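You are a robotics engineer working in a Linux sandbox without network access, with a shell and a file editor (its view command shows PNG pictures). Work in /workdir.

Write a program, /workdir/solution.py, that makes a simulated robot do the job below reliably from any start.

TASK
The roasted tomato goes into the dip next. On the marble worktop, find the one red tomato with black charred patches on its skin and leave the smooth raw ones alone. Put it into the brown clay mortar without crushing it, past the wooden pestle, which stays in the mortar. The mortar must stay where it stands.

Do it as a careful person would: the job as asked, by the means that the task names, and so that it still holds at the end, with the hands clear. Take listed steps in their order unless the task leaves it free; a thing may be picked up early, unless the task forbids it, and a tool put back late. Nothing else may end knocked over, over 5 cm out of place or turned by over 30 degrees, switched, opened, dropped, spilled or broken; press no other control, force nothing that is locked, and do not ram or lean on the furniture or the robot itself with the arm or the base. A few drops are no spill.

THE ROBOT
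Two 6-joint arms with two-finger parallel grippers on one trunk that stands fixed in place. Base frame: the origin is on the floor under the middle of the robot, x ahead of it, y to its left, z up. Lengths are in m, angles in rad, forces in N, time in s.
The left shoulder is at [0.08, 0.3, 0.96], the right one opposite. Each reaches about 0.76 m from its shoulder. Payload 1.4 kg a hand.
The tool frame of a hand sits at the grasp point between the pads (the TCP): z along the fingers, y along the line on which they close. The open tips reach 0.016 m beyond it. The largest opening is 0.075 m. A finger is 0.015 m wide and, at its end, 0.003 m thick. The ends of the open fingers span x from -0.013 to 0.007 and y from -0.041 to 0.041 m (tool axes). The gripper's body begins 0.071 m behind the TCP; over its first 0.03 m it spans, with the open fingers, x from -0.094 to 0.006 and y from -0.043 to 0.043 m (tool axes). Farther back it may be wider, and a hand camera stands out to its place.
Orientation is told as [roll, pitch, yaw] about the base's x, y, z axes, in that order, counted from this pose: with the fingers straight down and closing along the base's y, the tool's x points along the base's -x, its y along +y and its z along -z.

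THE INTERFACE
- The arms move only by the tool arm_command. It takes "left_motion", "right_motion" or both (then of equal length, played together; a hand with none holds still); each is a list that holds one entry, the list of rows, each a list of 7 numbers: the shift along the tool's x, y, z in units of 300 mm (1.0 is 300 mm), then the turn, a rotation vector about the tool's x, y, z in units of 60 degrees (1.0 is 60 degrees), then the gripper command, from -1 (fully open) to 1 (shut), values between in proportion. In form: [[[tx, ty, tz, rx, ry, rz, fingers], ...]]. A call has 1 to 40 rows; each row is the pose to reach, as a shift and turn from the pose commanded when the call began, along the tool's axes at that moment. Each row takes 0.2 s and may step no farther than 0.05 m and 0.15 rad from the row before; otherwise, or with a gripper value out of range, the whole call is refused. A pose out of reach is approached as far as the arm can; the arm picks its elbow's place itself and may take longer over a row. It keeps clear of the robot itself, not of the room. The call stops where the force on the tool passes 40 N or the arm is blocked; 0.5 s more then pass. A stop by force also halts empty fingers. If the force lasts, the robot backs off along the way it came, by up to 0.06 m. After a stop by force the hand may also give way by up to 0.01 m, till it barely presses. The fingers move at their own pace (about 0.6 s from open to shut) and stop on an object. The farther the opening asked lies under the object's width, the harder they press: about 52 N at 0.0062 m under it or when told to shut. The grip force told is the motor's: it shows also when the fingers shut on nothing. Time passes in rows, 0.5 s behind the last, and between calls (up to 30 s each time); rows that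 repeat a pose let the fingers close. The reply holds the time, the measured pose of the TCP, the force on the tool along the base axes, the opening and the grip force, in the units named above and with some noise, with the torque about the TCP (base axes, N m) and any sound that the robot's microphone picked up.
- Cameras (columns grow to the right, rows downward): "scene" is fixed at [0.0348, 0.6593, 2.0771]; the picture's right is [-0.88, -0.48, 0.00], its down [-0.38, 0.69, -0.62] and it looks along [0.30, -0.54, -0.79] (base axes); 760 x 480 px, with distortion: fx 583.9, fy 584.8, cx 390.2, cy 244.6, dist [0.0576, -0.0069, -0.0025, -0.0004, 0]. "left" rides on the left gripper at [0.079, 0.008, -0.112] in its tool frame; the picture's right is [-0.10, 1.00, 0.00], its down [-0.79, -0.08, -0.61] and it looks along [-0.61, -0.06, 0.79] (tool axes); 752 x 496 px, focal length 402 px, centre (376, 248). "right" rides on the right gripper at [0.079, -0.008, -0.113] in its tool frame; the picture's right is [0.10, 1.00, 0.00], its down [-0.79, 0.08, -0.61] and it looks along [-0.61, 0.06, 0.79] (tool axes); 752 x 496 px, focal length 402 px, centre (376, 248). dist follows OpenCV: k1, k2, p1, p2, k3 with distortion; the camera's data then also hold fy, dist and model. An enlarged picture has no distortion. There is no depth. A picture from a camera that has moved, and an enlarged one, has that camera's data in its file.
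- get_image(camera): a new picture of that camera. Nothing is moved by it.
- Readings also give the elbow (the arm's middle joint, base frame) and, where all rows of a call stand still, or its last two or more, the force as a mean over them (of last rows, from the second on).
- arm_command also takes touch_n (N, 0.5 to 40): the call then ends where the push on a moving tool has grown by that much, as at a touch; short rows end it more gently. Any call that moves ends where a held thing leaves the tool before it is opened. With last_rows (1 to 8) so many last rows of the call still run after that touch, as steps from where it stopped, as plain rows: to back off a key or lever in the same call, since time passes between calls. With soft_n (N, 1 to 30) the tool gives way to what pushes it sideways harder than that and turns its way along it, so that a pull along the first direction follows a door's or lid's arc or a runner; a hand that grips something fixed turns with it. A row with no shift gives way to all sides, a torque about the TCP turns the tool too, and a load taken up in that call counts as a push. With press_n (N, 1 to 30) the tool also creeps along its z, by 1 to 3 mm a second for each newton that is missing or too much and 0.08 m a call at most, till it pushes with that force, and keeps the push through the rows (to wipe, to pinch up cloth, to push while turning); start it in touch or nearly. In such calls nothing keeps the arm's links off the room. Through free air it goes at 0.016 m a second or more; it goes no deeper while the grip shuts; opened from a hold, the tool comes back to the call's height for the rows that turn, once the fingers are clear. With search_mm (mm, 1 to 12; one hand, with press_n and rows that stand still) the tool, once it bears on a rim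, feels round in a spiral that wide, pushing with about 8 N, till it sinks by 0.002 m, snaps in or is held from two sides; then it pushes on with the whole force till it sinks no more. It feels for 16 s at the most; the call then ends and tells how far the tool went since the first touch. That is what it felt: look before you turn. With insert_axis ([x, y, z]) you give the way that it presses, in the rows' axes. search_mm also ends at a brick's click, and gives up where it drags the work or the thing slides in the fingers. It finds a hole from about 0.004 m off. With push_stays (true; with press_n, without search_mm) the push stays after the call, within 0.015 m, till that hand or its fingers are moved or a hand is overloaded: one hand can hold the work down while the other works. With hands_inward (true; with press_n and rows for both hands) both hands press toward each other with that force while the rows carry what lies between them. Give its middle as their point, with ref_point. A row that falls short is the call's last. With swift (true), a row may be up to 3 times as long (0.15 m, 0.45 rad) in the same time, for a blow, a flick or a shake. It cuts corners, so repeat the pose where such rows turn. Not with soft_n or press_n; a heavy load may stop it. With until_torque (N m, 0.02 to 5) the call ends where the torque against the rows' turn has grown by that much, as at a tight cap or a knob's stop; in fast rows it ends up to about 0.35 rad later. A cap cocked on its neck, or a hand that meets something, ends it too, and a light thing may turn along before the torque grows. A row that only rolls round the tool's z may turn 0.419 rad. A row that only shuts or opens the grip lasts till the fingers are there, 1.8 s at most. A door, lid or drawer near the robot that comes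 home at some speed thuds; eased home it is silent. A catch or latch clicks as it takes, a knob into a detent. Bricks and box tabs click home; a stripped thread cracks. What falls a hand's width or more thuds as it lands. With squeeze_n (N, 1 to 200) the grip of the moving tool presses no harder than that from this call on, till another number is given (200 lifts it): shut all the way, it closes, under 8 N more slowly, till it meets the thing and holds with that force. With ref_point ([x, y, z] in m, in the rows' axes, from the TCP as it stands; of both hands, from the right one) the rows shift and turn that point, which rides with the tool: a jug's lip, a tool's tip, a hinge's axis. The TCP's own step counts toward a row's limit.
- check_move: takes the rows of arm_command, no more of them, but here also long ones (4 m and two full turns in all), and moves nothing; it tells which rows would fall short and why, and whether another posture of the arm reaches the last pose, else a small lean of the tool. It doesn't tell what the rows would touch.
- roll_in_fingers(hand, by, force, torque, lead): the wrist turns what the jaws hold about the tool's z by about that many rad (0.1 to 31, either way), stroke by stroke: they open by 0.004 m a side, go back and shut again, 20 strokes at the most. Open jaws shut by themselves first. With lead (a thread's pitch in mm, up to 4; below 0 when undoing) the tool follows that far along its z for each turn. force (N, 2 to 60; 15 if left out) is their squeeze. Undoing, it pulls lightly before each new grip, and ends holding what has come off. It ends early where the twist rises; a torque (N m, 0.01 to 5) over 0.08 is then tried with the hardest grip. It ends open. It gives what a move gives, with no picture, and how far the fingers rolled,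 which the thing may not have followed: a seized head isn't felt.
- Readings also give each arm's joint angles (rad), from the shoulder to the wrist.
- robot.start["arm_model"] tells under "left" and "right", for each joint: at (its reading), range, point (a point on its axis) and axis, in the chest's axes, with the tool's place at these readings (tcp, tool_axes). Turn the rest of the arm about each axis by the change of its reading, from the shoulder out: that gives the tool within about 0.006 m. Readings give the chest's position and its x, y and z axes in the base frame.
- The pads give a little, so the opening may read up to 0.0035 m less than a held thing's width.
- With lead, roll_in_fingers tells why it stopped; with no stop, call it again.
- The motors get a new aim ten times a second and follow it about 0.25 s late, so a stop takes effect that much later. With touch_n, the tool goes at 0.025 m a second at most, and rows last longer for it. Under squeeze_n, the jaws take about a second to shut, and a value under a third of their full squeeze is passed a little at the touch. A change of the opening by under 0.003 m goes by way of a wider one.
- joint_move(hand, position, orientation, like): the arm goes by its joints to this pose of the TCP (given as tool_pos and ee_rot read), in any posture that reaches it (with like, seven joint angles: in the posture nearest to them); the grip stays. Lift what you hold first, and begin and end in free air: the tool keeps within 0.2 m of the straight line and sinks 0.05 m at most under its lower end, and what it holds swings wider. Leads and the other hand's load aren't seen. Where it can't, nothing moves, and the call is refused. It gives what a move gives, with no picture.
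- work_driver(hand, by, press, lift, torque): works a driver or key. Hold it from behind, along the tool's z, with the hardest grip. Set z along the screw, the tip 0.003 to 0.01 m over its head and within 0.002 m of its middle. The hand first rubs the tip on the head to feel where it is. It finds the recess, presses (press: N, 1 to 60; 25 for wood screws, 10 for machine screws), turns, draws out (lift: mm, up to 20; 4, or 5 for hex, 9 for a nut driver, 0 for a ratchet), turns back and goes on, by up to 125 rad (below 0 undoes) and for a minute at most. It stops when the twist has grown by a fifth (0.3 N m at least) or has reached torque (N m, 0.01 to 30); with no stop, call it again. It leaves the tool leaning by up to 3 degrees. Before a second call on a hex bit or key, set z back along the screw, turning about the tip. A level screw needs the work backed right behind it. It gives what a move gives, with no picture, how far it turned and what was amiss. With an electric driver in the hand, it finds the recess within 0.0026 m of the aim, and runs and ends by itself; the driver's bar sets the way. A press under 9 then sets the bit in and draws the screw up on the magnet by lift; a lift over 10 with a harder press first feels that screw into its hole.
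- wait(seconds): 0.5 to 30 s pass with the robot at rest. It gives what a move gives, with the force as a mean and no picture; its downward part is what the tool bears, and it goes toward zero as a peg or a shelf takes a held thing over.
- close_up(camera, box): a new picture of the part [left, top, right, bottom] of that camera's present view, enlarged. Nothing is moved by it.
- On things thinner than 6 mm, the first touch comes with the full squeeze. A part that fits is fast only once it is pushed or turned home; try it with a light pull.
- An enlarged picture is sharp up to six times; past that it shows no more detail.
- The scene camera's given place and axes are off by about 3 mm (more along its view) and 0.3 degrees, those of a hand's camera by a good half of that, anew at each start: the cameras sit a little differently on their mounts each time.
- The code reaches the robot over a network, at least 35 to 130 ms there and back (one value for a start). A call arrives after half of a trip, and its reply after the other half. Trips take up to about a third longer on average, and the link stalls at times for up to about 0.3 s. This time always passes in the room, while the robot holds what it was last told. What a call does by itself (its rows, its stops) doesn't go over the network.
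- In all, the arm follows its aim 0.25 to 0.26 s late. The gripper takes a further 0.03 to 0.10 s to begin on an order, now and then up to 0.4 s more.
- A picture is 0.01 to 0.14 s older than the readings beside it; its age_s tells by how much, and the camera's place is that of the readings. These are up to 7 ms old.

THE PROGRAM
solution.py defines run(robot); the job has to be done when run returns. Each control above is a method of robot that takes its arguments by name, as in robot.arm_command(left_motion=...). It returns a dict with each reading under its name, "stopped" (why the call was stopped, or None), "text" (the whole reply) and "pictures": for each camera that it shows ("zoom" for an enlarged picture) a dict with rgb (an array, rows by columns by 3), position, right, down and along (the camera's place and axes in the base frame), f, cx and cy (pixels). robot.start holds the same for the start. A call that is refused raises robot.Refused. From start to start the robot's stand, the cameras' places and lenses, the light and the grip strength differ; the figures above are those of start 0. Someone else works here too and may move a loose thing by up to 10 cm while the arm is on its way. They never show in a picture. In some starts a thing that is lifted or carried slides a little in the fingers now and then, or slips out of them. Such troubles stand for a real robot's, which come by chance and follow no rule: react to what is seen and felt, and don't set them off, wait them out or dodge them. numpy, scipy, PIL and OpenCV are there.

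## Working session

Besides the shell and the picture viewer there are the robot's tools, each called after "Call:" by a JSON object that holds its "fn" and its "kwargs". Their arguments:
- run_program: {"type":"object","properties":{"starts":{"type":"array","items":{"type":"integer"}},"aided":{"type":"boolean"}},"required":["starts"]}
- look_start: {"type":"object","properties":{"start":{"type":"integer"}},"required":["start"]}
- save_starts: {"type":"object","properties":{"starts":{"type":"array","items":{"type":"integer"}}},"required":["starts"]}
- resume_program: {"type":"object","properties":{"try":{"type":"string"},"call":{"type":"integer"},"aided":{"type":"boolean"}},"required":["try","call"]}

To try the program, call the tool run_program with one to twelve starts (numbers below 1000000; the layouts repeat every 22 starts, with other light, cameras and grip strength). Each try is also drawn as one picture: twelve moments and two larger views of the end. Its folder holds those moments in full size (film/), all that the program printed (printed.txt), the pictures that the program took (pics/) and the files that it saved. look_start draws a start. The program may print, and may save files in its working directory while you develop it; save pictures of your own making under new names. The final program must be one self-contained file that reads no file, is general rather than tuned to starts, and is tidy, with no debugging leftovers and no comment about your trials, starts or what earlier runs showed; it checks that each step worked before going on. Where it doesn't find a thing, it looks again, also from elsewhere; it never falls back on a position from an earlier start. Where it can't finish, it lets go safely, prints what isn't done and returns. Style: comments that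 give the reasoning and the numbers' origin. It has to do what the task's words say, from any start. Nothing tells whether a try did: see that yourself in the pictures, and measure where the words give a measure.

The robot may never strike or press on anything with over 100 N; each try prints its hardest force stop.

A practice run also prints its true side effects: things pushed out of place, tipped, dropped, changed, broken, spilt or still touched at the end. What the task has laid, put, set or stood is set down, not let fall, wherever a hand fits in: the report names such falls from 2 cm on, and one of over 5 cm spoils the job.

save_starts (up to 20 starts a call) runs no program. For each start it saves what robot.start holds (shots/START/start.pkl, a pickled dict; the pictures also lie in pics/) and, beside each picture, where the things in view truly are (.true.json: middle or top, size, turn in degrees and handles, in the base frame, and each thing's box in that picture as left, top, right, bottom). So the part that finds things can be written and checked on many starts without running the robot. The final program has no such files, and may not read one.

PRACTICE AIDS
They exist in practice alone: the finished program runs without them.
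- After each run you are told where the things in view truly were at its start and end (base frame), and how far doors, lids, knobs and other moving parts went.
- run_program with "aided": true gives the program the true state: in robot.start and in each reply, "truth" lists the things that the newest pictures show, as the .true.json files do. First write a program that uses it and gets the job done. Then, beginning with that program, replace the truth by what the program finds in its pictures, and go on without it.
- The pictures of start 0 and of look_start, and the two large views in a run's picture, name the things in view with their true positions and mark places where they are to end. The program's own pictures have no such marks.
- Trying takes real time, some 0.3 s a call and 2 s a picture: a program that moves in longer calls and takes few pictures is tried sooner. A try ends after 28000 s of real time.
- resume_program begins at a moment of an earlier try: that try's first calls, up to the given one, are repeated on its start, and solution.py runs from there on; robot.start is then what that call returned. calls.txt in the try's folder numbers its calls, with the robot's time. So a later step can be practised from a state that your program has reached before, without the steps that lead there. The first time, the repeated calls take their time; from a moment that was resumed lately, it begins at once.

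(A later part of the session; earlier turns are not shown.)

```bash
cd /workdir/dev; cat mk.sh; wc -l p1.py p2.py p3.py; cat p1.py
```

```text
cd /workdir/dev; cat p1.py p2.py p3.py > sol.py; cat sol.py "$@" > ../solution.py
  470 p1.py
  205 p2.py
  400 p3.py
 1075 total
"""Put the roasted tomato into the clay mortar, past the pestle, without crushing it.

The scene camera finds the mortar, the lean of its pestle and the charred tomato. The arm's
readings can be a centimetre and several degrees off, which is all the room that the hand has in
the mortar. So the hand's own camera guides the last stretch, to the tomato and into the mortar,
and every posture is planned against models of the hand, the mortar and the pestle.

Lengths are in m, angles in rad, forces in N; places are in the base frame unless said otherwise.
"""
import copy
from collections import deque, namedtuple
from itertools import product

import cv2
import numpy as np
from scipy.ndimage import map_coordinates
from scipy.optimize import least_squares
from scipy.spatial.transform import Rotation

UP = np.array([0.0, 0.0, 1.0])
FINGERS_DOWN = np.diag([-1.0, 1.0, -1.0])  # the tool's axes at zero roll, pitch and yaw
WORKTOP = 0.90  # a kitchen worktop's standard height

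# The things' shapes, measured from their outlines. Heights count from the worktop.
TOMATO_HALF_AXES = np.array([0.0285, 0.024, 0.0213])  # an ellipsoid, mostly lying flat
TOMATO_RADIUS = 0.024  # the mean
TOMATO_HEIGHT = 0.022  # of its middle: 0.019 on the bare worktop, 0.025 on a plate
RIM_RADIUS, RIM_HEIGHT, RIM_BEAD = 0.0963, 0.153, 0.0085  # a ring of round section
WALL_RADIUS, WALL_FLARE = 0.050, 0.347  # the outside is a cone: radius at height 0, and slope
WALL_THICKNESS = 0.011
PESTLE_REST = (0.0653, 0.16)  # radius and height of the pestle's axis where it leans on the rim
PESTLE_FOOT = (0.012, 0.06)  # the same near its head, which lies in the middle of the bowl
PESTLE_STATIONS = [-0.125, -0.08, -0.045, 0.0, 0.068, 0.136]  # along the axis, from the rest
PESTLE_RADII = [0.025, 0.027, 0.0255, 0.023, 0.0186, 0.016]
BED_HEIGHT = 0.071  # the tomato's middle when it lies on the dip, between wall and pestle

# A finger is a triangular plate, measured in side views: for each tool z, the x of its sloping
# edge and its thickness. Its straight edge runs at x = 0.006.
FINGER = [(0.016, -0.008, 0.003), (0.0, -0.021, 0.005), (-0.016, -0.036, 0.008),
          (-0.033, -0.052, 0.015), (-0.045, -0.069, 0.021), (-0.054, -0.095, 0.024),
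          (-0.070, -0.095, 0.024)]
OPEN = 0.075
# Where the tomato's middle belongs in the tool frame: as deep between the plates as it can be
# with the fingertips just clear of what it lies on, so that it has room to slide.
GRIP_POINT = np.array([-0.004, 0.0, 0.001])
SQUEEZE = 7.0  # over ten times the tomato's weight, well under the 12 N that its skin bears
LEAST_HOLD = 0.03  # even across its short axis the tomato keeps the fingers farther apart
RELEASE = 0.01  # opening by this much frees the tomato and keeps the hand slim

LINK_RADIUS = 0.045  # encloses the arm's links in the scene pictures
LOW_THINGS = 0.03  # plate and cutting board are no higher
BRISK, GENTLE = 0.032, 0.012  # the tool's longest step in a row, in free air and near things
FAR, NEAR = 0.10, 0.055  # standoffs before the grip: fingertips well clear, and 15 mm clear
FOLDED = (-0.95, 2.4, 0.45)  # shoulder, elbow, wrist: the hand is back from the worktop
LOOKOUT = (-0.2, 1.4, 1.45)  # the same with the hand's camera looking down on it
STANDBY_BEARING = 0.45  # folded arms point this far outward, out of the scene camera's way
ATTEMPTS = 6

# Cues are mixes of the colour channels that rise from a thing to what lies behind it: the mortar
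# is darker than the room, its rim paler than its inside, the pestle yellower than that inside,
# and pestle and tomato are both darker and redder than worktop, plate and board.
DARK, PALE, YELLOW, RUDDY = range(4)
UNSEEN = -1
LEAST_RISE = 0.1  # of a cue at an edge; well above the cameras' grain
Edges = namedtuple("Edges", "pixels outward offsets rises cues")


class Setback(Exception):
    """A step has not worked out; the job can be taken up again from a fresh look."""


class Stopped(Setback):
    """The arm has not come to the end of a move."""


def unit(vectors):
    return vectors / np.maximum(np.linalg.norm(vectors, axis=-1, keepdims=True), 1e-12)


def length(vectors):
    return np.linalg.norm(vectors, axis=-1)


def turn_by(rotation_vector):
    return Rotation.from_rotvec(rotation_vector).as_matrix()


def heading(angle):
    """Level unit vectors at these angles from the x axis."""
    return np.stack([np.cos(angle), np.sin(angle), np.zeros_like(angle)], axis=-1)


def pointing(bearing, tilt):
    """The tool's axes with the fingers tilted from straight down toward this bearing."""
    return turn_by(bearing * UP) @ turn_by([0, -tilt, 0]) @ FINGERS_DOWN


def circle(count):
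    return heading(np.linspace(0, 2 * np.pi, count, endpoint=False))


def ball(radius):
    return radius * unit(np.array(list(product([-1, 0, 1], repeat=3))))


# ------------------------------------------------------------------------------------- pictures

class View:
    """A picture with its camera. `cover` lists convex point sets that block the sight."""

    def __init__(self, picture, cover=(), margin=0.0):
        self.eye = np.array(picture["position"], float)
        self.axes = np.array([picture[axis] for axis in ("right", "down", "along")], float).T
        self.focal = np.array([picture["f"], picture.get("fy", picture["f"])])
        self.middle = np.array([picture["cx"], picture["cy"]])
        self.distortion = np.array(picture.get("dist", np.zeros(5)), float)

        # Marble, plate and wall are near white: the palest quarter gives exposure and colour cast.
        rgb = cv2.GaussianBlur(np.asarray(picture["rgb"], np.float32), (0, 0), 1.0)
        paleness = rgb.min(axis=2)
        rgb /= np.median(rgb[paleness >= np.percentile(paleness, 75)], axis=0) + 1
        self.red, self.green, self.blue = red, green, blue = np.moveaxis(rgb, 2, 0)
        self.size = np.array(red.shape[::-1])
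        # The small summands keep the grain of dark parts out of the ratios.
        self.redness = (red + 0.03) / (green + 0.03)
        self.cues = {DARK: np.log(green + 0.15), PALE: -np.log(blue + 0.1),
                     YELLOW: 4 * (blue - green),
                     RUDDY: np.log(green + blue + 0.05) - 0.5 * np.log(red + 0.05)}

        self.free = np.ones(red.shape, np.uint8)
        for part in cover:
            if self.depth(part).min() > 0.01:
                hull = cv2.convexHull(self.project(part).clip(-5000, 5000).astype(np.int32))
                cv2.fillConvexPoly(self.free, hull, 0)
                border = min(int(margin * self.scale(part.mean(axis=0))), 100)
                cv2.polylines(self.free, [hull], True, 0, 2 * border + 1)

    def depth(self, points):
        return (points - self.eye) @ self.axes[:, 2]

    def scale(self, points):
        """Pixels a metre at these points."""
        return self.focal[0] / np.maximum(self.depth(points), 0.01)

    def project(self, points):
        local = (points - self.eye) @ self.axes
        # Far outside the picture the lens model folds back, hence the limit on the slopes.
        x, y = np.moveaxis(local[..., :2] / np.maximum(local[..., 2:], 1e-3), -1, 0)
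        k1, k2, p1, p2, k3 = self.distortion
        r2 = np.minimum(x * x + y * y, 2.0)
        gain = 1 + r2 * (k1 + r2 * (k2 + r2 * k3)) + 2 * (p1 * y + p2 * x).clip(-0.1, 0.1)
        return np.stack([x * gain + p2 * r2, y * gain + p1 * r2], -1) * self.focal + self.middle

    def ray(self, pixel):
        slopes = ((pixel - self.middle) / self.focal).reshape(1, 1, 2)
        slopes = cv2.undistortPoints(slopes, np.eye(3), self.distortion).ravel()
        return unit(self.axes @ np.append(slopes, 1.0))

    @staticmethod
    def sample(image, pixels):
        """The image's values at these pixels; 0 outside it."""
        return map_coordinates(np.asarray(image, np.float32),
                               [pixels[..., 1], pixels[..., 0]], order=1)

    def shows(self, points):
        return (self.sample(self.free, self.project(points)) > 0.5) & (self.depth(points) > 0.02)

    def moved(self, shift, turn, pivot):
        """The same picture, with its camera turned about `pivot` and shifted."""
        view = copy.copy(self)
        view.eye, view.axes = pivot + shift + turn @ (self.eye - pivot), turn @ self.axes
        return view

    def edges(self, shape, reach):
        """Seek the steepest rise of the cue within `reach` pixels across a shape's outline."""
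        points, normals = shape.outline(self.eye)
        cues = np.where(self.shows(points), shape.cues(self.eye), UNSEEN)
        pixels = self.project(points)
        outward = unit(self.project(points + 0.001 * normals) - pixels)
        window = max(3, reach // 5)
        steps = np.arange(-reach - window, reach + window) + 0.5
        lines = pixels[:, None] + steps[:, None] * outward[:, None]
        profiles = np.zeros(lines.shape[:2])
        for cue, image in self.cues.items():
            profiles[cues == cue] = self.sample(image, lines[cues == cue])
        profiles[self.sample(self.free, lines) < 0.5] = np.nan
        means = np.lib.stride_tricks.sliding_window_view(profiles, window, axis=1).mean(axis=2)
        rises = np.nan_to_num(means[:, window:] - means[:, :-window])
        offsets = rises.argmax(axis=1) - reach
        return Edges(pixels + offsets[:, None] * outward, outward, offsets, rises.max(axis=1), cues)


def fit_outline(model, spread, reach):
    """Lay a shape's outline on a picture's edges.

    `model` maps parameters, zero at the first guess and uncertain by `spread`, to a view and a
    shape. Edges are sought within `reach` pixels at first and then ever nearer; stray ones lose
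    their weight. Returns the parameters, and for each outline point with an edge nearby its
    cue and whether it lies right on that edge.
    """
    def pixels_at(parameters):
        view, shape = model(parameters)
        return view.project(shape.outline(view.eye)[0])

    spread = np.asarray(spread, float)
    guess = np.zeros(len(spread))
    for within in np.geomspace(max(reach, 8), 5, 7).astype(int):
        edges = View.edges(*model(guess), within)
        found = edges.rises > LEAST_RISE
        for _ in range(3):
            trials = guess + np.vstack([0 * spread, np.diag(0.01 * spread)])
            misses = np.array([((pixels_at(trial) - edges.pixels) * edges.outward).sum(1)[found]
                               for trial in trials])
            miss, slopes = misses[0], (misses[1:] - misses[0]) / 0.01
            weights = 1 / (1 + (4 * miss / within) ** 2) / max(3, within / 2) ** 2
            guess = guess - spread * np.linalg.solve(
                slopes * weights @ slopes.T + np.eye(len(spread)),
                slopes @ (weights * miss) + guess / spread)
    edges = View.edges(*model(guess), 12)
    found = edges.rises > LEAST_RISE
    return guess, edges.cues[found], np.abs(edges.offsets[found]) <= 3


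def well_matched(hits, least):
    """Chance puts about a quarter of an outline on edges, the right shape nearly all of it."""
    return hits.sum() >= least and hits.mean() >= 0.65


# --------------------------------------------------------------------------------------- things

class Tomato:
    """An ellipsoid; `attitude` holds its axes as columns."""

    def __init__(self, centre, attitude=np.eye(3)):
        self.centre, self.attitude = centre, attitude

    def bulge(self, normals):
        """From its middle to the points of its skin that have these normals."""
        half_axes = self.attitude * TOMATO_HALF_AXES
        return unit(normals @ half_axes) @ half_axes.T

    def outline(self, eye):
        """The points where sight lines graze it, and the normals there."""
        toward, distance = unit(eye - self.centre), max(length(eye - self.centre), 0.04)
        across = unit(np.cross(toward, UP))
        ring = circle(48)[:, :2] @ np.array([across, np.cross(toward, across)])
        near = (self.bulge(ring) * ring).sum(axis=1, keepdims=True) / distance
        normals = near * toward + np.sqrt(1 - near ** 2) * ring
        return self.centre + self.bulge(normals), normals

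    def cues(self, eye):
        return RUDDY

    def changed(self, change):
        return Tomato(self.centre + change[:3], self.attitude @ turn_by(change[3:]))

    def carried(self, position, attitude):
        """Into the base frame from a frame with this pose."""
        return Tomato(position + attitude @ self.centre, attitude @ self.attitude)

    def fitted(self, view, spread):
        """The tomato as this view shows it (its apparent size gives the range), or None.
        Unless the first fit leaves no doubt, it is also tried turned and rolled on its side."""
        fits = []
        for yaw, roll in product(np.radians([0, 60, -60]), np.radians([0, 90])):
            guess = Tomato(self.centre, turn_by(yaw * UP) @ self.attitude @ turn_by([roll, 0, 0]))
            change, _, hits = fit_outline(lambda change: (view, guess.changed(change)),
                                          [spread] * 3 + [0.5 if roll else 0.15] * 2 + [0.3],
                                          0.6 * TOMATO_RADIUS * view.scale(self.centre))
            if well_matched(hits, 14):
                fits.append((hits.mean() - (0.1 if roll else 0), guess.changed(change)))
                if fits[-1][0] > 0.9:
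                    break
        return max(fits, key=lambda fit: fit[0])[1] if fits else None

    def skin(self, view):
        """The shares of its skin that are red and that are charred black, short of its edge."""
        edge = self.centre + 0.9 * (self.outline(view.eye)[0] - self.centre)
        inside = np.zeros_like(view.free)
        cv2.fillConvexPoly(inside, cv2.convexHull(view.project(edge).astype(np.int32)), 1)
        inside = (inside & view.free) > 0
        # A raw tomato's stalk is dark too, but green.
        black = (view.red < 0.25) & (view.redness > 0.95) & (view.redness < 1.7)
        area = max(inside.sum(), 1)
        return (view.redness[inside] > 2).sum() / area, black[inside].sum() / area


class Mortar:
    """The mortar standing at `base`, with its pestle leaning toward the angle `lean` and the
    pestle's head lying `astray` from the middle of the bowl."""

    RIM_POINTS, WALL_POINTS, PESTLE_POINTS = 72, 10, 24

    def __init__(self, base, lean=0.0, astray=np.zeros(3)):
        self.base, self.lean, self.astray = base, lean, astray
        self.mouth = base + RIM_HEIGHT * UP
        self.rest = base + PESTLE_REST[0] * heading(lean) + PESTLE_REST[1] * UP
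        foot = base + PESTLE_FOOT[0] * heading(lean) + PESTLE_FOOT[1] * UP + astray
        self.shaft = unit(self.rest - foot)

    def changed(self, change):
        return Mortar(self.base + [*change[:2], 0], self.lean + change[2],
                      self.astray + [*change[3:5], 0])

    def clay_distance(self, points):
        radius, height = length((points - self.base)[..., :2]), points[..., 2] - self.base[2]
        middle = radius - (WALL_RADIUS - WALL_THICKNESS / 2)
        nearest = ((height + WALL_FLARE * middle) / (1 + WALL_FLARE ** 2)).clip(0, 0.145)
        wall = np.hypot(middle - WALL_FLARE * nearest, height - nearest) - WALL_THICKNESS / 2
        return np.minimum(wall, np.hypot(radius - RIM_RADIUS, height - RIM_HEIGHT) - RIM_BEAD)

    def pestle_distance(self, points):
        along = ((points - self.rest) @ self.shaft).clip(PESTLE_STATIONS[0], PESTLE_STATIONS[-1])
        return (length(points - self.rest - along[..., None] * self.shaft)
                - np.interp(along, PESTLE_STATIONS, PESTLE_RADII))

    def distances(self, points):
        """From each point to the clay and to the pestle, side by side on the last axis."""
        return np.concatenate([self.clay_distance(points), self.pestle_distance(points)], -1)

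    def outline(self, eye):
        """Where sight lines graze the rim (outside, inside), the wall and the pestle."""
        def grazing(centres, tangents, radii):
            toward = eye - centres
            toward = toward - tangents * (toward * tangents).sum(1, keepdims=True)
            near = np.minimum(radii / length(toward), 1)[:, None]
            aside = np.sqrt(1 - near ** 2) * np.cross(tangents, unit(toward))
            sides = [near * unit(toward) + aside, near * unit(toward) - aside]
            return [(centres + np.reshape(radii, (-1, 1)) * normal, normal) for normal in sides]

        spokes = circle(self.RIM_POINTS)
        pieces = grazing(self.mouth + RIM_RADIUS * spokes, np.cross(UP, spokes), RIM_BEAD)
        x, y, z = eye - self.base
        half = np.arccos(np.clip((WALL_RADIUS + WALL_FLARE * z) / np.hypot(x, y), -1, 1))
        heights = np.linspace(0.05, 0.125, self.WALL_POINTS)[:, None]  # its straight stretch
        for spoke in heading(np.arctan2(y, x) + np.array([half, -half])):
            pieces.append((self.base + (WALL_RADIUS + WALL_FLARE * heights) * spoke + heights * UP,
                           np.tile(unit(spoke - WALL_FLARE * UP), (self.WALL_POINTS, 1))))
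        along = np.linspace(-0.11, PESTLE_STATIONS[-1], self.PESTLE_POINTS)
        pieces += grazing(self.rest + along[:, None] * self.shaft, self.shaft[None],
                          np.interp(along, PESTLE_STATIONS, PESTLE_RADII))
        return tuple(np.vstack(part) for part in zip(*pieces))

    def cues(self, eye):
        """Which cue shows each outline point, by what a sight line just outside it meets."""
        points, normals = self.outline(eye)
        cues = np.repeat([DARK, PALE, DARK, YELLOW],
                         [self.RIM_POINTS] * 2 + [2 * self.WALL_POINTS, 2 * self.PESTLE_POINTS])
        beside = points + 0.003 * normals
        steps = np.arange(-0.25, 0.25, 0.004)
        lines = beside[:, None] + steps[:, None] * unit(beside - eye)[:, None]
        clay = self.clay_distance(lines) < 0
        before, behind = clay[:, steps < 0.02].any(1), clay[:, steps >= 0.02].any(1)
        wood = (self.pestle_distance(lines) < 0.006).any(1)
        cues[(cues == YELLOW) & ~behind] = RUDDY
        clear = np.select([cues == DARK, cues == PALE],
                          [~behind & ~wood, behind & ~wood & (normals[:, 2] > 0.5)], True)
        return np.where(clear & ~before, cues, UNSEEN)

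    def with_lean_from(self, view):
        """The lean that lays the longest stretch of the pestle's outline along edges of wood.
        The length counts in pixels, as two leans may differ only by their foreshortening."""
        wood = ((view.redness > 1.2) & (view.redness < 1.9) & (view.green > 0.17)
                & (view.green > 1.35 * view.blue))
        scale = view.scale(self.mouth)

        def evidence(mortar):
            edges = view.edges(mortar, int(0.003 * scale) + 1)
            edged = ((edges.rises / (2 * LEAST_RISE)).clip(0, 1)
                     * view.sample(wood, edges.pixels - 0.014 * scale * edges.outward))
            spacing = length(view.project(mortar.rest + 0.01 * mortar.shaft)
                             - view.project(mortar.rest))
            return (edged[edges.cues >= YELLOW] - 0.4).sum() * spacing

        return max((Mortar(self.base, lean) for lean in np.radians(np.arange(0, 360, 6))),
                   key=evidence)


def likely_mortar(view):
    """Where on the worktop a mortar would be wholly covered by dark brown; None if nowhere."""
    clay = (view.redness > 1.12) & (view.redness < 2.4) & (view.green < 0.42)
    bases = np.array([(x, y, WORKTOP) for x in np.arange(0.3, 1.0, 0.01)
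                      for y in np.arange(-0.8, 0.8, 0.01)])
    shell = np.vstack([(WALL_RADIUS + WALL_FLARE * height) * circle(count) + height * UP
                       for height, count in ((0.02, 8), (0.08, 12), (0.145, 20))])
    pixels = view.project(bases[:, None] + shell)
    brown = view.sample(cv2.blur(clay * view.free.astype(np.float32), (5, 5)), pixels)
    # What is hidden speaks neither for a place nor against it.
    scores = (2 * brown - view.sample(view.free, pixels)).mean(axis=1)
    return Mortar(bases[scores.argmax()]) if scores.max() > 0.15 else None


def fit_mortar(view, rough, wobble):
    """Mortar and pestle from a view and a place that is good to some 3 cm, or None.
    `wobble` is the angle by which the camera may be tilted against its data."""
    def model(change):
        return view.moved(0, turn_by([*change[5:], 0]), view.eye), guess.changed(change)

    mortar = rough
    for reach in (0.03, 0.012):  # the lean is only told well once the mortar's place is known
        guess = mortar.with_lean_from(view)
        change, cues, hits = fit_outline(model, [reach, reach, 0.15, 0.006, 0.006, wobble, wobble],
                                         reach * view.scale(guess.mouth))
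        view, mortar = model(change)
    found = well_matched(hits[cues == DARK], 15) and hits[cues >= YELLOW].sum() >= 8
    return mortar if found else None


def red_patches(view, radius):
    """Middle and radius, in pixels, of each compact red patch. `radius` is about what a tomato
    would have: far thinner things, such as the tongs, are left out."""
    size = 2 * int(0.2 * radius) + 1
    red = ((view.redness > 2) & (view.free > 0)).astype(np.uint8)
    red = cv2.morphologyEx(red, cv2.MORPH_OPEN,
                           cv2.getStructuringElement(cv2.MORPH_ELLIPSE, (size, size)))
    patches = []
    for contour in cv2.findContours(red, cv2.RETR_EXTERNAL, cv2.CHAIN_APPROX_SIMPLE)[0]:
        middle, sides, _ = cv2.minAreaRect(contour)
        if min(sides) + 1 > 0.4 * (max(sides) + 1):
            patches.append((np.array(middle), (max(sides) + 1) / 2))
    return patches


def likely_tomatoes(view, mortar):
    """Red things of a tomato's size on the worktop round the mortar, the nearest to it first."""
    tomatoes = []
    for pixel, radius in red_patches(view, 0.5 * TOMATO_RADIUS * view.scale(mortar.base)):
        ray = view.ray(pixel)
        if ray[2] > -0.2:
            continue
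        centre = view.eye + ray * (WORKTOP + TOMATO_HEIGHT - view.eye[2]) / ray[2]
        sight = centre - np.arange(0, 0.4, 0.004)[:, None] * ray
        # Black patches and cover may leave less than half of it red. What seems to lie over a
        # metre off is in another part of the kitchen.
        if (0.4 < radius / view.scale(centre) / TOMATO_RADIUS < 1.6
                and WALL_RADIUS < length(centre - mortar.base) < 1
                and mortar.clay_distance(sight).min() > 0):
            tomatoes.append(Tomato(centre))
    return sorted(tomatoes, key=lambda tomato: length(tomato.centre - mortar.base))


def track_tomato(view, expected, within):
    """The tomato that lies at most `within` from where it is expected, or None."""
    distance = length(expected.centre - view.eye)
    guesses = []
    for pixel, radius in red_patches(view, TOMATO_RADIUS * view.scale(expected.centre)):
        ray = view.ray(pixel)
        by_size = TOMATO_RADIUS * view.scale(view.eye + ray) / radius
        if 0.5 < by_size / distance < 2.2:
            guesses += [view.eye + distance * ray, view.eye + 0.9 * by_size * ray]
    guesses.sort(key=lambda centre: length(centre - expected.centre))
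    for centre in guesses + [expected.centre]:
        if length(centre - expected.centre) < within + 0.02:
            tomato = Tomato(centre, expected.attitude).fitted(view, within / 8)
            if (tomato and length(tomato.centre - expected.centre) < within
                    and tomato.skin(view)[0] > 0.2):
                return tomato
    return None


def shows_tomato_inside(view, mortar):
    """Whether at least a fifth of a tomato's red shows through the mortar's mouth. The clay is
    reddish too, hence a stricter limit than on the worktop."""
    mouth = np.zeros_like(view.free)
    rim = view.project(mortar.mouth + RIM_RADIUS * circle(24)).clip(-5000, 5000)
    cv2.fillConvexPoly(mouth, cv2.convexHull(rim.astype(np.int32)), 1)
    radius = TOMATO_RADIUS * view.scale(mortar.base + BED_HEIGHT * UP)
    red = cv2.morphologyEx(mouth & view.free & (view.redness > 2.4), cv2.MORPH_OPEN,
                           np.ones((int(0.2 * radius),) * 2))
    return red.sum() > 0.2 * np.pi * radius ** 2
```

```bash
cd /workdir/dev; cat p2.py
```

```text
# ------------------------------------------------------------------------------------------ arm

def hand_parts(opening):
    """Points on the hand's convex parts in the tool frame, no more than 2 cm apart where it
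    matters: the fingers, the body, the wrist, and the camera on its stalk."""
    fingers = [[(x, side * (opening / 2 + depth), z) for z, edge, thickness in FINGER
                for x in np.linspace(edge, 0.006, 2 + int(-edge / 0.018))
                for depth in (0, thickness)] for side in (-1, 1)]
    body = list(product([-0.095, -0.045, 0.006], np.linspace(-0.043, 0.043, 7), [-0.068, -0.09]))
    wrist = np.vstack([radius * circle(12) + (-0.044, 0, z)
                       for radius, z in ((0.05, -0.112), (0.068, -0.165), (0.068, -0.21))])
    stalk = list(product(np.linspace(-0.015, 0.07, 9), [-0.012, 0.012], [-0.12]))
    camera = [(x, y, z) for x, z in ((0.068, -0.12), (0.087, -0.106), (0.099, -0.124))
              for y in (-0.021, 0.021)]
    return [np.array(part) for part in fingers + [body, wrist, stalk + camera]]


def shunned(distances, softness):
    """Residuals that grow steeply as distances shrink: least squares widens the smallest gap."""
    return np.ravel(np.exp(-np.maximum(distances, 0) / softness)
                    - np.minimum(distances, 0) / softness)


class Arm:
    """One arm, moved by postures (its six joint angles), so that no row is ever out of reach."""

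    JOINTS = [0, 1, 3, 4, 5, 6]  # the readings list seven joints; the third is a placeholder
    SHOULDER, ELBOW, SWING, ROLL = 1, 2, 4, 5
    LEAST_ELBOW = 0.58  # it is straight at 0.24; this keeps 7 mm of reach for corrections
    MOST_SWING = 1.15  # of the wrist to either side; toward a right angle it locks up
    DRAG = np.array([2, 7, 5, 4, 3, 3]) / 1000  # friction leaves each joint this far short

    def __init__(self, robot, side):
        self.robot, self.side, self.reply = robot, side, robot.start
        self.outward = 1 if side == "left" else -1
        model = {key: np.array(value) for key, value in robot.start["arm_model"][side].items()}
        chest, axes = np.array(robot.start["chest position"]), np.array(robot.start["chest axes"])
        self.home = model["at"][self.JOINTS]
        self.pivots = chest + model["point"][self.JOINTS] @ axes
        self.hinges = unit(model["axis"][self.JOINTS] @ axes)
        self.tcp = chest + model["tcp"] @ axes
        self.tool = Rotation.from_matrix((model["tool_axes"] @ axes).T).as_matrix()
        self.limits = (model["range"][self.JOINTS] + [0.08, -0.08]).T
        self.limits[0, self.ELBOW] = self.LEAST_ELBOW
        self.limits[:, self.SWING] = np.pi / 2 - self.MOST_SWING, np.pi / 2 + self.MOST_SWING
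        self.folded = self.facing(STANDBY_BEARING * self.outward, FOLDED)
        self.command, self.asked_opening = self.joints, OPEN

    @property
    def joints(self):
        return np.array(self.reply[self.side + "_joint angles"])[self.JOINTS]

    @property
    def opening(self):
        return self.reply[self.side + "_grip_width"]

    @property
    def pose(self):
        turn = Rotation.from_euler("xyz", self.reply[self.side + "_ee_rot"]).as_matrix()
        return np.array(self.reply[self.side + "_tool_pos"]), turn @ FINGERS_DOWN

    def chain(self, postures):
        """The TCP, the tool's axes and the joints' places, for one posture or a list of them."""
        turn, shift, places = np.eye(3), np.zeros(3), []
        for hinge, pivot, angle in zip(self.hinges, self.pivots, (postures - self.home).T):
            places.append(turn @ pivot + shift)
            turn = turn @ turn_by(np.multiply.outer(angle, hinge))
            shift = places[-1] - turn @ pivot
        return turn @ self.tcp + shift, turn @ self.tool, places

    def parts(self):
        """Convex point sets that enclose the hand and the links as they are."""
        position, attitude = self.pose
        places = self.chain(self.joints)[2]
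        return ([position + part @ attitude.T for part in hand_parts(self.opening)]
                + [np.vstack([end + ball(LINK_RADIUS) for end in link])
                   for link in zip(places, places[1:])])

    def clearances(self, postures, mortar):
        """For each posture, the least gap from hand and forearm to the things on the worktop.
        A ball at the TCP stands for a tomato in the fingers."""
        positions, attitudes, places = self.chain(postures)
        hand = np.vstack(hand_parts(OPEN) + [ball(0.03)])
        points = positions[:, None] + hand @ attitudes.transpose(0, 2, 1)
        gaps = [points[..., 2] - (WORKTOP + LOW_THINGS)]
        if mortar:
            forearm = np.linspace(places[self.ELBOW], places[self.ELBOW + 1], 10, axis=1)
            gaps += [mortar.distances(points), mortar.distances(forearm) - LINK_RADIUS]
        return np.hstack(gaps).min(axis=1)

    def bearing(self, point):
        x, y, _ = point - self.pivots[0]
        return np.arctan2(y, x)

    def points_like(self, posture):
        """Whether the hand has this posture's attitude already, to within a small correction."""
        return Rotation.from_matrix(self.pose[1].T @ self.chain(posture)[1]).magnitude() < 0.35

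    def facing(self, bearing, bends=(0.7, 1.2, 0.7)):
        """The posture with these bends of shoulder, elbow and wrist; half stretched by default."""
        return np.array([bearing * self.hinges[0, 2], *bends, np.pi / 2, 0.0])

    def posture(self, wishes, near):
        """The posture around `near` that best meets `wishes`: residuals of the tool's pose.
        The search starts with short steps, so that it does not jump through a thin wall."""
        near = near.clip(*self.limits)
        return near + least_squares(
            lambda change: np.hstack([*wishes(*self.chain(near + change)[:2]), 0.1 * change]),
            np.zeros(6), bounds=self.limits - near + [[-1e-4], [1e-4]], x_scale=0.02, ftol=1e-5,
            max_nfev=150).x

    def reaching(self, position, attitude, near=None):
        """The posture with the TCP at `position`; the attitude gives way where reach is short."""
        return self.posture(
            lambda place, axes: [(place - position) / 0.001, (axes - attitude).ravel() / 0.1],
            self.facing(self.bearing(position)) if near is None else near)

    def send(self, postures):
        """One call with a row for each of these postures."""
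        start, axes, _ = self.chain(self.command)
        positions, attitudes, _ = self.chain(postures)
        rows = np.column_stack([(positions - start) @ axes / 0.3,
                                Rotation.from_matrix(axes.T @ attitudes).as_rotvec() / (np.pi / 3),
                                np.full(len(postures), 1 - 2 * self.asked_opening / OPEN)])
        self.reply = self.robot.arm_command(**{self.side + "_motion": [rows.tolist()]},
                                            squeeze_n=SQUEEZE)
        self.command = postures[-1]
        if self.reply["stopped"] or "out of reach" in self.reply["text"]:
            self.command = self.joints  # the robot does the same when it cuts a call short
            raise Stopped(self.reply["stopped"] or "a pose was out of reach")

    def run_through(self, commands, pace):
        """Pass these postures at up to `pace` a row (and 4 rad a metre), easing in and out."""
        corners = [self.command, *commands]
        path = np.vstack([np.linspace(a, b, 20) for a, b in zip(corners, corners[1:])])
        positions, attitudes, _ = self.chain(path)
        turns = length(np.diff(attitudes, axis=0).reshape(-1, 9)) / np.sqrt(2)
        way = np.append(0, np.maximum(length(np.diff(positions, axis=0)), turns / 4).cumsum())
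        times = np.linspace(0, 1, 2 + int(1.5 * way[-1] / pace))[1:]
        stations = way[-1] * times ** 2 * (3 - 2 * times)
        rows = np.column_stack([np.interp(stations, way, angles) for angles in path.T])
        for first in range(0, len(rows), 40):
            self.send(rows[first:first + 40])

    def follow(self, postures, pace):
        """Move through these postures, aiming ahead by what friction holds back."""
        moves = np.diff([self.joints, *postures], axis=0)
        self.run_through(postures + self.DRAG * (moves / 0.003).clip(-1, 1), pace)
        miss = length(self.pose[0] - self.chain(postures[-1])[0])
        if miss > 0.02:  # twice what friction and sag explain
            raise Stopped(f"the {self.side} hand is held up {miss:.3f} m from its goal")

    def travel(self, goal, mortar):
        """Go to a posture through free air, on an arc bent away from mortar and worktop."""
        start = self.joints
        if np.abs(goal - start).max() < 0.03:
            return

        def arc(bulges, count):
            """Postures along the arc, closest together at its ends, where things are near."""
            times = np.sin(np.linspace(0, np.pi / 2, count))[:, None] ** 2
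            waves = np.sin(np.pi * times * [1, 2]) / [1, 2]
            path = start + times * (goal - start) + waves @ bulges.reshape(2, 6)
            return path.clip(*self.limits)

        def wishes(bulges):
            """A flat arc, and little nearness to things, summed over the length of the way."""
            path = arc(bulges, 33)
            stretches = length(np.gradient(path, axis=0))
            nearness = shunned(self.clearances(path, mortar), 0.008)
            return np.append(bulges, 60 * np.sqrt(stretches) * nearness)

        # The arc starts out high, by way of the shoulder, and is drawn in as far as is safe.
        for lift in (0.3, 0.8, 1.5):
            bulges = least_squares(wishes, -lift * np.eye(12)[self.SHOULDER],
                                   ftol=0.01, max_nfev=30).x
            # The camera's thin stalk can hook the rim between two of the search's postures, so
            # the result is checked every few mm. The gap has to widen away from either end.
            path = arc(bulges, 400)
            gaps, places = self.clearances(path, mortar), self.chain(path)[0]
            due = np.minimum(*(gaps[end] + 0.1 * length(places - places[end]) for end in (0, -1)))
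            if (gaps > np.minimum(due - 0.003, 0.02)).all():
                return self.follow(arc(bulges, 33)[1:], BRISK)
        raise Setback("there is no free way for the hand")

    def fold_at_start(self):
        """Fold the arm before anything is known of the room. A hand that hangs before the
        worktop's edge first goes up and back. The joint move names an absolute pose, so from
        here on the pose that the rows count from is known."""
        position, attitude = self.pose
        if position[2] < WORKTOP + 0.1:
            raised = np.array([position[0] - 0.04, position[1], WORKTOP + 0.12])
            self.follow([self.reaching(raised, attitude, self.joints)], BRISK)
        position, attitude, _ = self.chain(self.folded)
        self.reply = self.robot.joint_move(
            hand=self.side, position=position.tolist(), like=np.insert(self.folded, 2, 0).tolist(),
            orientation=Rotation.from_matrix(attitude @ FINGERS_DOWN).as_euler("xyz").tolist())
        self.command = self.joints if self.reply["stopped"] else self.folded

    def set_fingers(self, opening):
        """Seven still rows outlast the second that a gentle squeeze takes, and its delay."""
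        self.asked_opening = min(opening, OPEN)
        self.send(np.tile(self.command, (7, 1)))
```

```bash
cd /workdir/dev; cat p3.py
```

```text
# ------------------------------------------------------------------------------------------ job

class Cook:
    """The job's steps, and what is known so far."""

    # Heights of the tomato's middle on its way down: 4 cm clear of the rim, level with the rim,
    # the last from which the hand's camera still sees the rim, and on to just over the dip.
    LEVELS = [0.22, 0.165, 0.125, 0.105, BED_HEIGHT + 0.006]

    def __init__(self, robot):
        self.robot = robot
        self.arms = {side: Arm(robot, side) for side in ("right", "left")}
        self.arm = self.arms["right"]  # the working arm; settled once the mortar is found
        self.mortar = None
        self.held = None  # the tomato in the tool frame, while it is in the fingers
        self.way_out = []  # postures that lead back to free air, the farthest first
        self.home = None  # where the tomato was first seen
        self.source = None  # the tomato as it lay when it was last picked up
        self.slack = 0.006  # how far from the grip point it may sit toward the fingers' edge
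        self.offset = np.zeros(6)  # shift and turn from the hand's read pose to its seen one
        self.swerves = deque([0, -0.7, 0.7, -1.3, 1.3])  # ways to come at the tomato, best first

    def nearest_arms(self):
        return sorted(self.arms.values(), key=lambda arm: length(arm.pivots[0] - self.mortar.base))

    def has_strayed(self, tomato):
        return length(tomato.centre - self.home) > 0.03  # more than two cameras disagree by

    # ---- looking

    def cover(self):
        parts = [part for arm in self.arms.values() for part in arm.parts()]
        if self.held:
            parts.append(self.held.carried(*self.arm.pose).centre + ball(0.032))
        return parts

    def picture(self, camera):
        return self.robot.get_image(camera=camera)["pictures"][camera]

    def look(self, camera):
        return View(self.picture(camera), self.cover(), 0.003)

    def close_up(self, camera, view, centre, radius):
        middle, half = view.project(centre), radius * view.scale(centre)
        corners = np.clip([middle - half, middle + half], 0, view.size).astype(int)
        if (corners[1] - corners[0]).min() < 24 or half > view.size[1] / 2:
            return view
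        reply = self.robot.close_up(camera=camera, box=corners.ravel().tolist())
        return View(reply["pictures"]["zoom"], self.cover(), 0.003)

    def vantages(self):
        """Cameras to look with, one after the other, with the arms moved in between."""
        yield "scene"
        self.stand_back()
        yield "scene"
        for side, arm in self.arms.items():
            for bearing in (-0.8, -0.3, 0.3):
                arm.travel(arm.facing(bearing * arm.outward, LOOKOUT), self.mortar)
                yield side
            self.stand_back()

    def sight_mortar(self, camera):
        view = self.look(camera)
        rough = likely_mortar(view)
        wobble = np.radians(0.3 if camera == "scene" else 4)  # from the robot's data
        return rough and fit_mortar(self.close_up(camera, view, rough.mouth, 0.18), rough, wobble)

    def find_mortar(self):
        for camera in self.vantages():
            mortar = self.sight_mortar(camera)
            if mortar:
                return mortar
        raise Setback("the mortar with its pestle is nowhere to be seen")

    def sight_tomato(self, camera):
        """The red thing with a tomato's outline and black patches, or None."""
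        view = self.look(camera)
        for rough in likely_tomatoes(view, self.mortar):
            near = self.close_up(camera, view, rough.centre, 0.09)
            tomato = track_tomato(near, rough, 0.08)
            red, black = tomato.skin(near) if tomato else (0, 0)
            # It is red or black nearly all over, and 3 to 45 % black, depending on the side seen.
            if black > 0.025 and red + black > 0.6:
                ray = unit(tomato.centre - near.eye)
                if ray[2] < -0.6:  # seen this steeply, the worktop tells the range best
                    tomato.centre += ray * (rough.centre[2] - tomato.centre[2]) / ray[2]
                return tomato
        return None

    def find_tomato(self):
        """A glimpse past the mortar may place it badly, so look on until a hand can get at it."""
        for camera in self.vantages():
            tomato = self.sight_tomato(camera)
            if tomato and any(self.grip_posture(arm, tomato) is not None
                              for arm in self.nearest_arms()):
                return tomato
        raise Setback("the roasted tomato is not to be seen where a hand can get at it")

    def tomato_is_in_mortar(self):
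        """Look down into the mortar, with the hand rolled so that its camera is on top; from
        either side if need be, as the pestle may hide the tomato."""
        arm, mortar = self.nearest_arms()[0], self.mortar
        position, attitude = arm.pose
        camera = self.picture(arm.side)
        eye, gaze = (camera["position"] - position) @ attitude, camera["along"] @ attitude
        hand = np.vstack(hand_parts(OPEN))
        bed = mortar.base + BED_HEIGHT * UP

        def wishes(position, attitude):
            sight = bed - (position + attitude @ eye)
            return [sight[:2] / 0.1, (sight[2] + 0.2) / 0.05, (unit(sight) - attitude @ gaze) / 0.5,
                    20 * shunned(mortar.distances(position + hand @ attitude.T), 0.01)]

        for roll in (1.8, -1.8):
            rolled = arm.facing(arm.bearing(mortar.base), (0.1, 1.3, 0.7))  # well above the rim
            rolled[Arm.ROLL] = roll
            arm.travel(arm.posture(wishes, rolled), mortar)
            if shows_tomato_inside(self.look(arm.side), mortar):
                return True
        return False

    # ---- picking up

    def grip_posture(self, arm, tomato):
        """Fingers level on either side of the tomato, as steep as the arm's reach allows. They
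        come straight from the shoulder, swerved where that is blocked, or at last low and toward
        the mortar, under its flare. None if nothing fits."""
        hand = np.vstack(hand_parts(OPEN))
        bulk = hand[:, 2] < -0.03  # all but the fingers' ends, which have to go low

        def gaps(position, attitude):
            points = position + hand @ attitude.T
            way_in = points - np.linspace(0, FAR, 11)[:, None, None] * attitude[:, 2]
            return np.append(self.mortar.distances(way_in).min(),
                             points[bulk, 2].min() - (tomato.centre[2] - TOMATO_HEIGHT))

        def wishes(position, attitude):
            return [(position + attitude @ GRIP_POINT - tomato.centre) / 0.001,
                    attitude[2, 1] / 0.05, (attitude - wanted).ravel() / 2,
                    20 * shunned(gaps(position, attitude), 0.005)]

        x, y, _ = self.mortar.base - tomato.centre
        ways = [pointing(arm.bearing(tomato.centre) + swerve, 0.45) for swerve in self.swerves]
        for wanted in ways + [pointing(np.arctan2(y, x), 0.85)]:
            posture = arm.posture(wishes, arm.reaching(tomato.centre, wanted))
            pose = arm.chain(posture)[:2]
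            # On the way already taken, the readings' error may use up the margin meant for it.
            margin = 0 if self.way_out and arm.points_like(posture) else 0.008
            off_place, off_level = wishes(*pose)[:2]
            if length(off_place) < 3 and abs(off_level) < 4 and gaps(*pose).min() > margin:
                return posture
        return None

    def grip_line(self, tomato, standoffs):
        """Postures that lie these distances back from the grip, along the fingers."""
        grip = self.grip_posture(self.arm, tomato)
        if grip is None:
            raise Setback("the hand cannot get to the tomato's place")
        position, attitude, _ = self.arm.chain(grip)
        return [self.arm.reaching(position - back * attitude[:, 2], attitude, grip)
                for back in standoffs]

    def approach(self, tomato):
        """Slide the open fingers round the tomato in stages, looking at each, since it may have
        been moved. The farther it lies off their line, the farther back they line up anew."""
        arm, standoff = self.arm, FAR
        # Sideways the open fingers leave 9 mm, and they centre the tomato as they shut.
        tolerance = np.array([0.002, 0.004, 0.002])
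        for _ in range(9):
            far, near, goal = self.grip_line(tomato, (FAR, NEAR, standoff))
            between = length(tomato.centre - arm.pose[0]) < NEAR - 0.01
            if not arm.points_like(goal):
                self.back_out()
                goal, standoff = far, FAR
            elif between and standoff >= NEAR:
                self.back_out()  # no sideways sweep with the tomato between the fingers
            if not self.way_out:
                arm.travel(far, self.mortar)
            self.way_out = [far, near]
            if length(arm.chain(goal)[0] - arm.pose[0]) > 0.1 * standoff:
                arm.follow([goal], GENTLE)

            tomato = track_tomato(self.look(arm.side), tomato, 0.13)
            if not tomato:
                raise Setback("the tomato is no longer before the hand")
            position, attitude = arm.pose
            miss = (tomato.centre - position) @ attitude - GRIP_POINT
            if standoff == 0:  # friction, or a fingertip on the plate, may keep the last bit back
                tolerance = np.minimum(1.5 * tolerance, 0.009)
            if (np.abs(miss) < tolerance).all():
                return tomato
            aside = length(miss[:2])
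            standoff = (FAR if aside > 0.05 else NEAR if aside > 0.01 or miss[2] > NEAR + 0.02
                        else 0.012 if miss[2] > 0.03 else 0)
        raise Setback("the fingers would not line up with the tomato")

    def check_hold(self):
        """Note where the tomato sits in the fingers now; returns the picture taken for that."""
        expected, self.held = self.held, None
        if self.arm.opening < LEAST_HOLD:
            raise Setback("the tomato is not in the fingers")
        picture = self.picture(self.arm.side)
        position, attitude = self.arm.pose
        seen = track_tomato(View(picture, self.cover(), 0.002),
                            expected.carried(position, attitude), 0.025)
        self.held = seen.carried(-position @ attitude, attitude.T) if seen else expected
        return picture

    def insist_on_hold(self):
        """A tomato that sits near the fingers' edge or tips is set down, to be gripped anew."""
        # Weight draws it toward the corner of tip and straight edge, across the camera's sight.
        if (self.held.centre - GRIP_POINT) @ (0.7, 0, 0.7) > self.slack:
            self.slack += 0.002  # where it lies, a better grip may not be had
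            self.put_back()
            raise Setback("the tomato sat too near the edge of the fingers")

    def pick_up(self, tomato):
        self.arm.asked_opening = OPEN
        try:
            self.source = self.approach(tomato)
        except Setback:
            self.swerves.rotate(-1)
            raise
        self.held = Tomato(GRIP_POINT, self.arm.pose[1].T @ self.source.attitude)
        self.arm.set_fingers(0)
        self.check_hold()
        self.back_out()
        self.check_hold()
        self.insist_on_hold()

    def fetch(self, tomato):
        """Get the tomato into the hand on the mortar's side. If it has rolled to where only the
        other hand gets at it, that one first brings it back to where it lay at first."""
        worker, helper = self.nearest_arms()
        if self.home is None:
            self.home = tomato.centre
        if self.grip_posture(worker, tomato) is None and self.has_strayed(tomato):
            self.stand_back()
            self.arm = helper
            self.pick_up(tomato)
            self.put_back()
            self.stand_back()
            tomato = self.find_tomato()
        helper.travel(helper.folded, self.mortar)
        self.arm = worker
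        self.pick_up(tomato)

    # ---- putting in

    def locate_hand(self, picture, doubt):
        """Correct the hand's read pose, and the pestle's lean, by how the camera sees them."""
        view, position = View(picture, self.cover(), 0.003), self.arm.pose[0]

        def model(change):
            offset = self.offset + change[:6]
            return (view.moved(offset[:3], turn_by(offset[3:]), position),
                    self.mortar.changed([0, 0, *change[6:]]))

        spread = doubt * np.array([0.008] * 3 + [0.06, 0.06, 0.02] + [0.1, 0.004, 0.004])
        change, cues, hits = fit_outline(model, spread, 50 * doubt)
        found = well_matched(hits[cues <= PALE], 12)
        if found:
            self.mortar = model(change)[1]
            self.offset = self.offset + change[:6]
        return found

    def plan_descent(self, levels):
        """For each level, the posture that leaves the opened hand the most room. Room is
        scarcest at the bottom, so the levels above line up over that one."""
        arm, mortar = self.arm, self.mortar
        hand = np.vstack(hand_parts(arm.opening + RELEASE))
        turn = turn_by(self.offset[3:])

        def layout(position, attitude):
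            position, attitude = position + self.offset[:3], turn @ attitude
            tomato = position + attitude @ self.held.centre
            # The tomato may come nearer than the hand: it has to rest against clay and wood.
            return tomato - mortar.base, np.append(
                mortar.distances(position + hand @ attitude.T),
                mortar.distances(tomato[None]) - TOMATO_RADIUS + 0.008)

        def wishes(position, attitude):
            tomato, gaps = layout(position, attitude)
            return [(tomato[:2] - spot[:2]) / 0.015, (tomato[2] - level) / 0.002,
                    attitude[:, 1] - axes[:, 1], 4 * shunned(gaps, 0.004)]

        # The search sets out from the middle of the room that the pestle leans away from.
        spot, axes = -0.028 * heading(mortar.lean), pointing(arm.bearing(mortar.base), 0.35)
        postures = [arm.reaching(mortar.base + spot + levels[-1] * UP - self.offset[:3], axes)]
        for level in reversed(levels):
            postures.append(arm.posture(wishes, postures[-1]))
            position, axes, _ = arm.chain(postures[-1])
            spot, gaps = layout(position, axes)
            if gaps.min() < 0.001:
                raise Setback("the hand does not fit between pestle and rim")
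        return postures[:0:-1]

    def put_in(self):
        arm, self.offset = self.arm, np.zeros(6)
        arm.travel(self.plan_descent(self.LEVELS)[0], self.mortar)
        if not self.locate_hand(self.check_hold(), doubt=1.0):
            raise Setback("the mortar is not under the hand as expected")
        self.insist_on_hold()
        for index, level in enumerate(self.LEVELS[1:], 1):
            self.way_out.append(arm.joints)
            arm.follow(self.plan_descent(self.LEVELS[index:])[:1], GENTLE)
            if level > self.LEVELS[-1]:  # under the rim, the tomato is hidden from the camera
                self.locate_hand(self.check_hold() if level > RIM_HEIGHT
                                 else self.picture(arm.side), doubt=0.5)
        self.let_go()
        self.back_out()

    # ---- getting clear

    def let_go(self):
        opening = self.arm.opening
        self.arm.set_fingers(opening + RELEASE)
        if self.arm.opening < opening + RELEASE / 2:
            self.arm.set_fingers(0)
            raise Setback("there was no room to open the fingers")
        self.held = None

    def back_out(self):
        """Leave the way the hand came in, by those of its postures that still lie above."""
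        height = self.arm.pose[0][2]
        way = [posture for posture in self.way_out if self.arm.chain(posture)[0][2] > height]
        if way:
            self.arm.follow(way[::-1], GENTLE)
        self.way_out = []

    def stand_back(self):
        for arm in self.arms.values():
            arm.travel(arm.folded, self.mortar)

    def put_back(self):
        """Set a tomato that is still held down where it was first seen."""
        if self.held and self.arm.opening > LEAST_HOLD:
            place = self.source
            if self.has_strayed(place):  # the height as this hand measured it, plus a plate's
                place = Tomato(np.append(self.home[:2], place.centre[2] + 0.006))
            slid = max(self.held.centre[2] - GRIP_POINT[2], 0)
            far, near, down = self.grip_line(place, (FAR, NEAR, slid + 0.002))
            self.arm.travel(far, self.mortar)
            self.way_out = [far, near]
            self.arm.follow([near, down], GENTLE)
            self.let_go()
            self.back_out()

    # ---- the whole

    def attempt(self):
        """Take the job up from wherever it stands and bring it to its end."""
        self.back_out()
        if self.arm.opening < LEAST_HOLD:
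            self.held = None
        if not self.held:
            self.arm.asked_opening = OPEN
            self.stand_back()
        self.mortar = self.find_mortar()
        if not self.held:
            tomato = self.sight_tomato("scene")
            if not tomato and self.source and self.tomato_is_in_mortar():
                return
            self.fetch(tomato or self.find_tomato())
        self.put_in()
        self.arm.asked_opening = OPEN
        if not self.tomato_is_in_mortar():
            raise Setback("the tomato does not show in the mortar")

    def check_mortar(self):
        """The mortar still stands where it stood, with the pestle in it."""
        shift = length(self.find_mortar().base - self.mortar.base)
        if shift > 0.03:  # more than two cameras disagree by
            raise Setback(f"the mortar stands {shift:.2f} m from where it stood")

    def succeeds(self, step):
        try:
            step()
        except (Setback, self.robot.Refused) as trouble:
            print(f"Setback: {trouble}")
            return False
        return True


def run(robot):
    cook = Cook(robot)
    for arm in cook.arms.values():
        cook.succeeds(arm.fold_at_start)
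    inside = any(cook.succeeds(cook.attempt) for _ in range(ATTEMPTS))
    for step in (cook.back_out, cook.put_back, cook.stand_back):
        cook.succeeds(step)
    if not inside:
        print("Not done: the roasted tomato has not been seen lying in the mortar.")
    elif cook.succeeds(cook.check_mortar):
        print("Done: the roasted tomato lies in the mortar, which stands where it stood.")
    else:
        print("The roasted tomato lies in the mortar; not confirmed: the mortar is as it was.")
    cook.succeeds(cook.stand_back)
```

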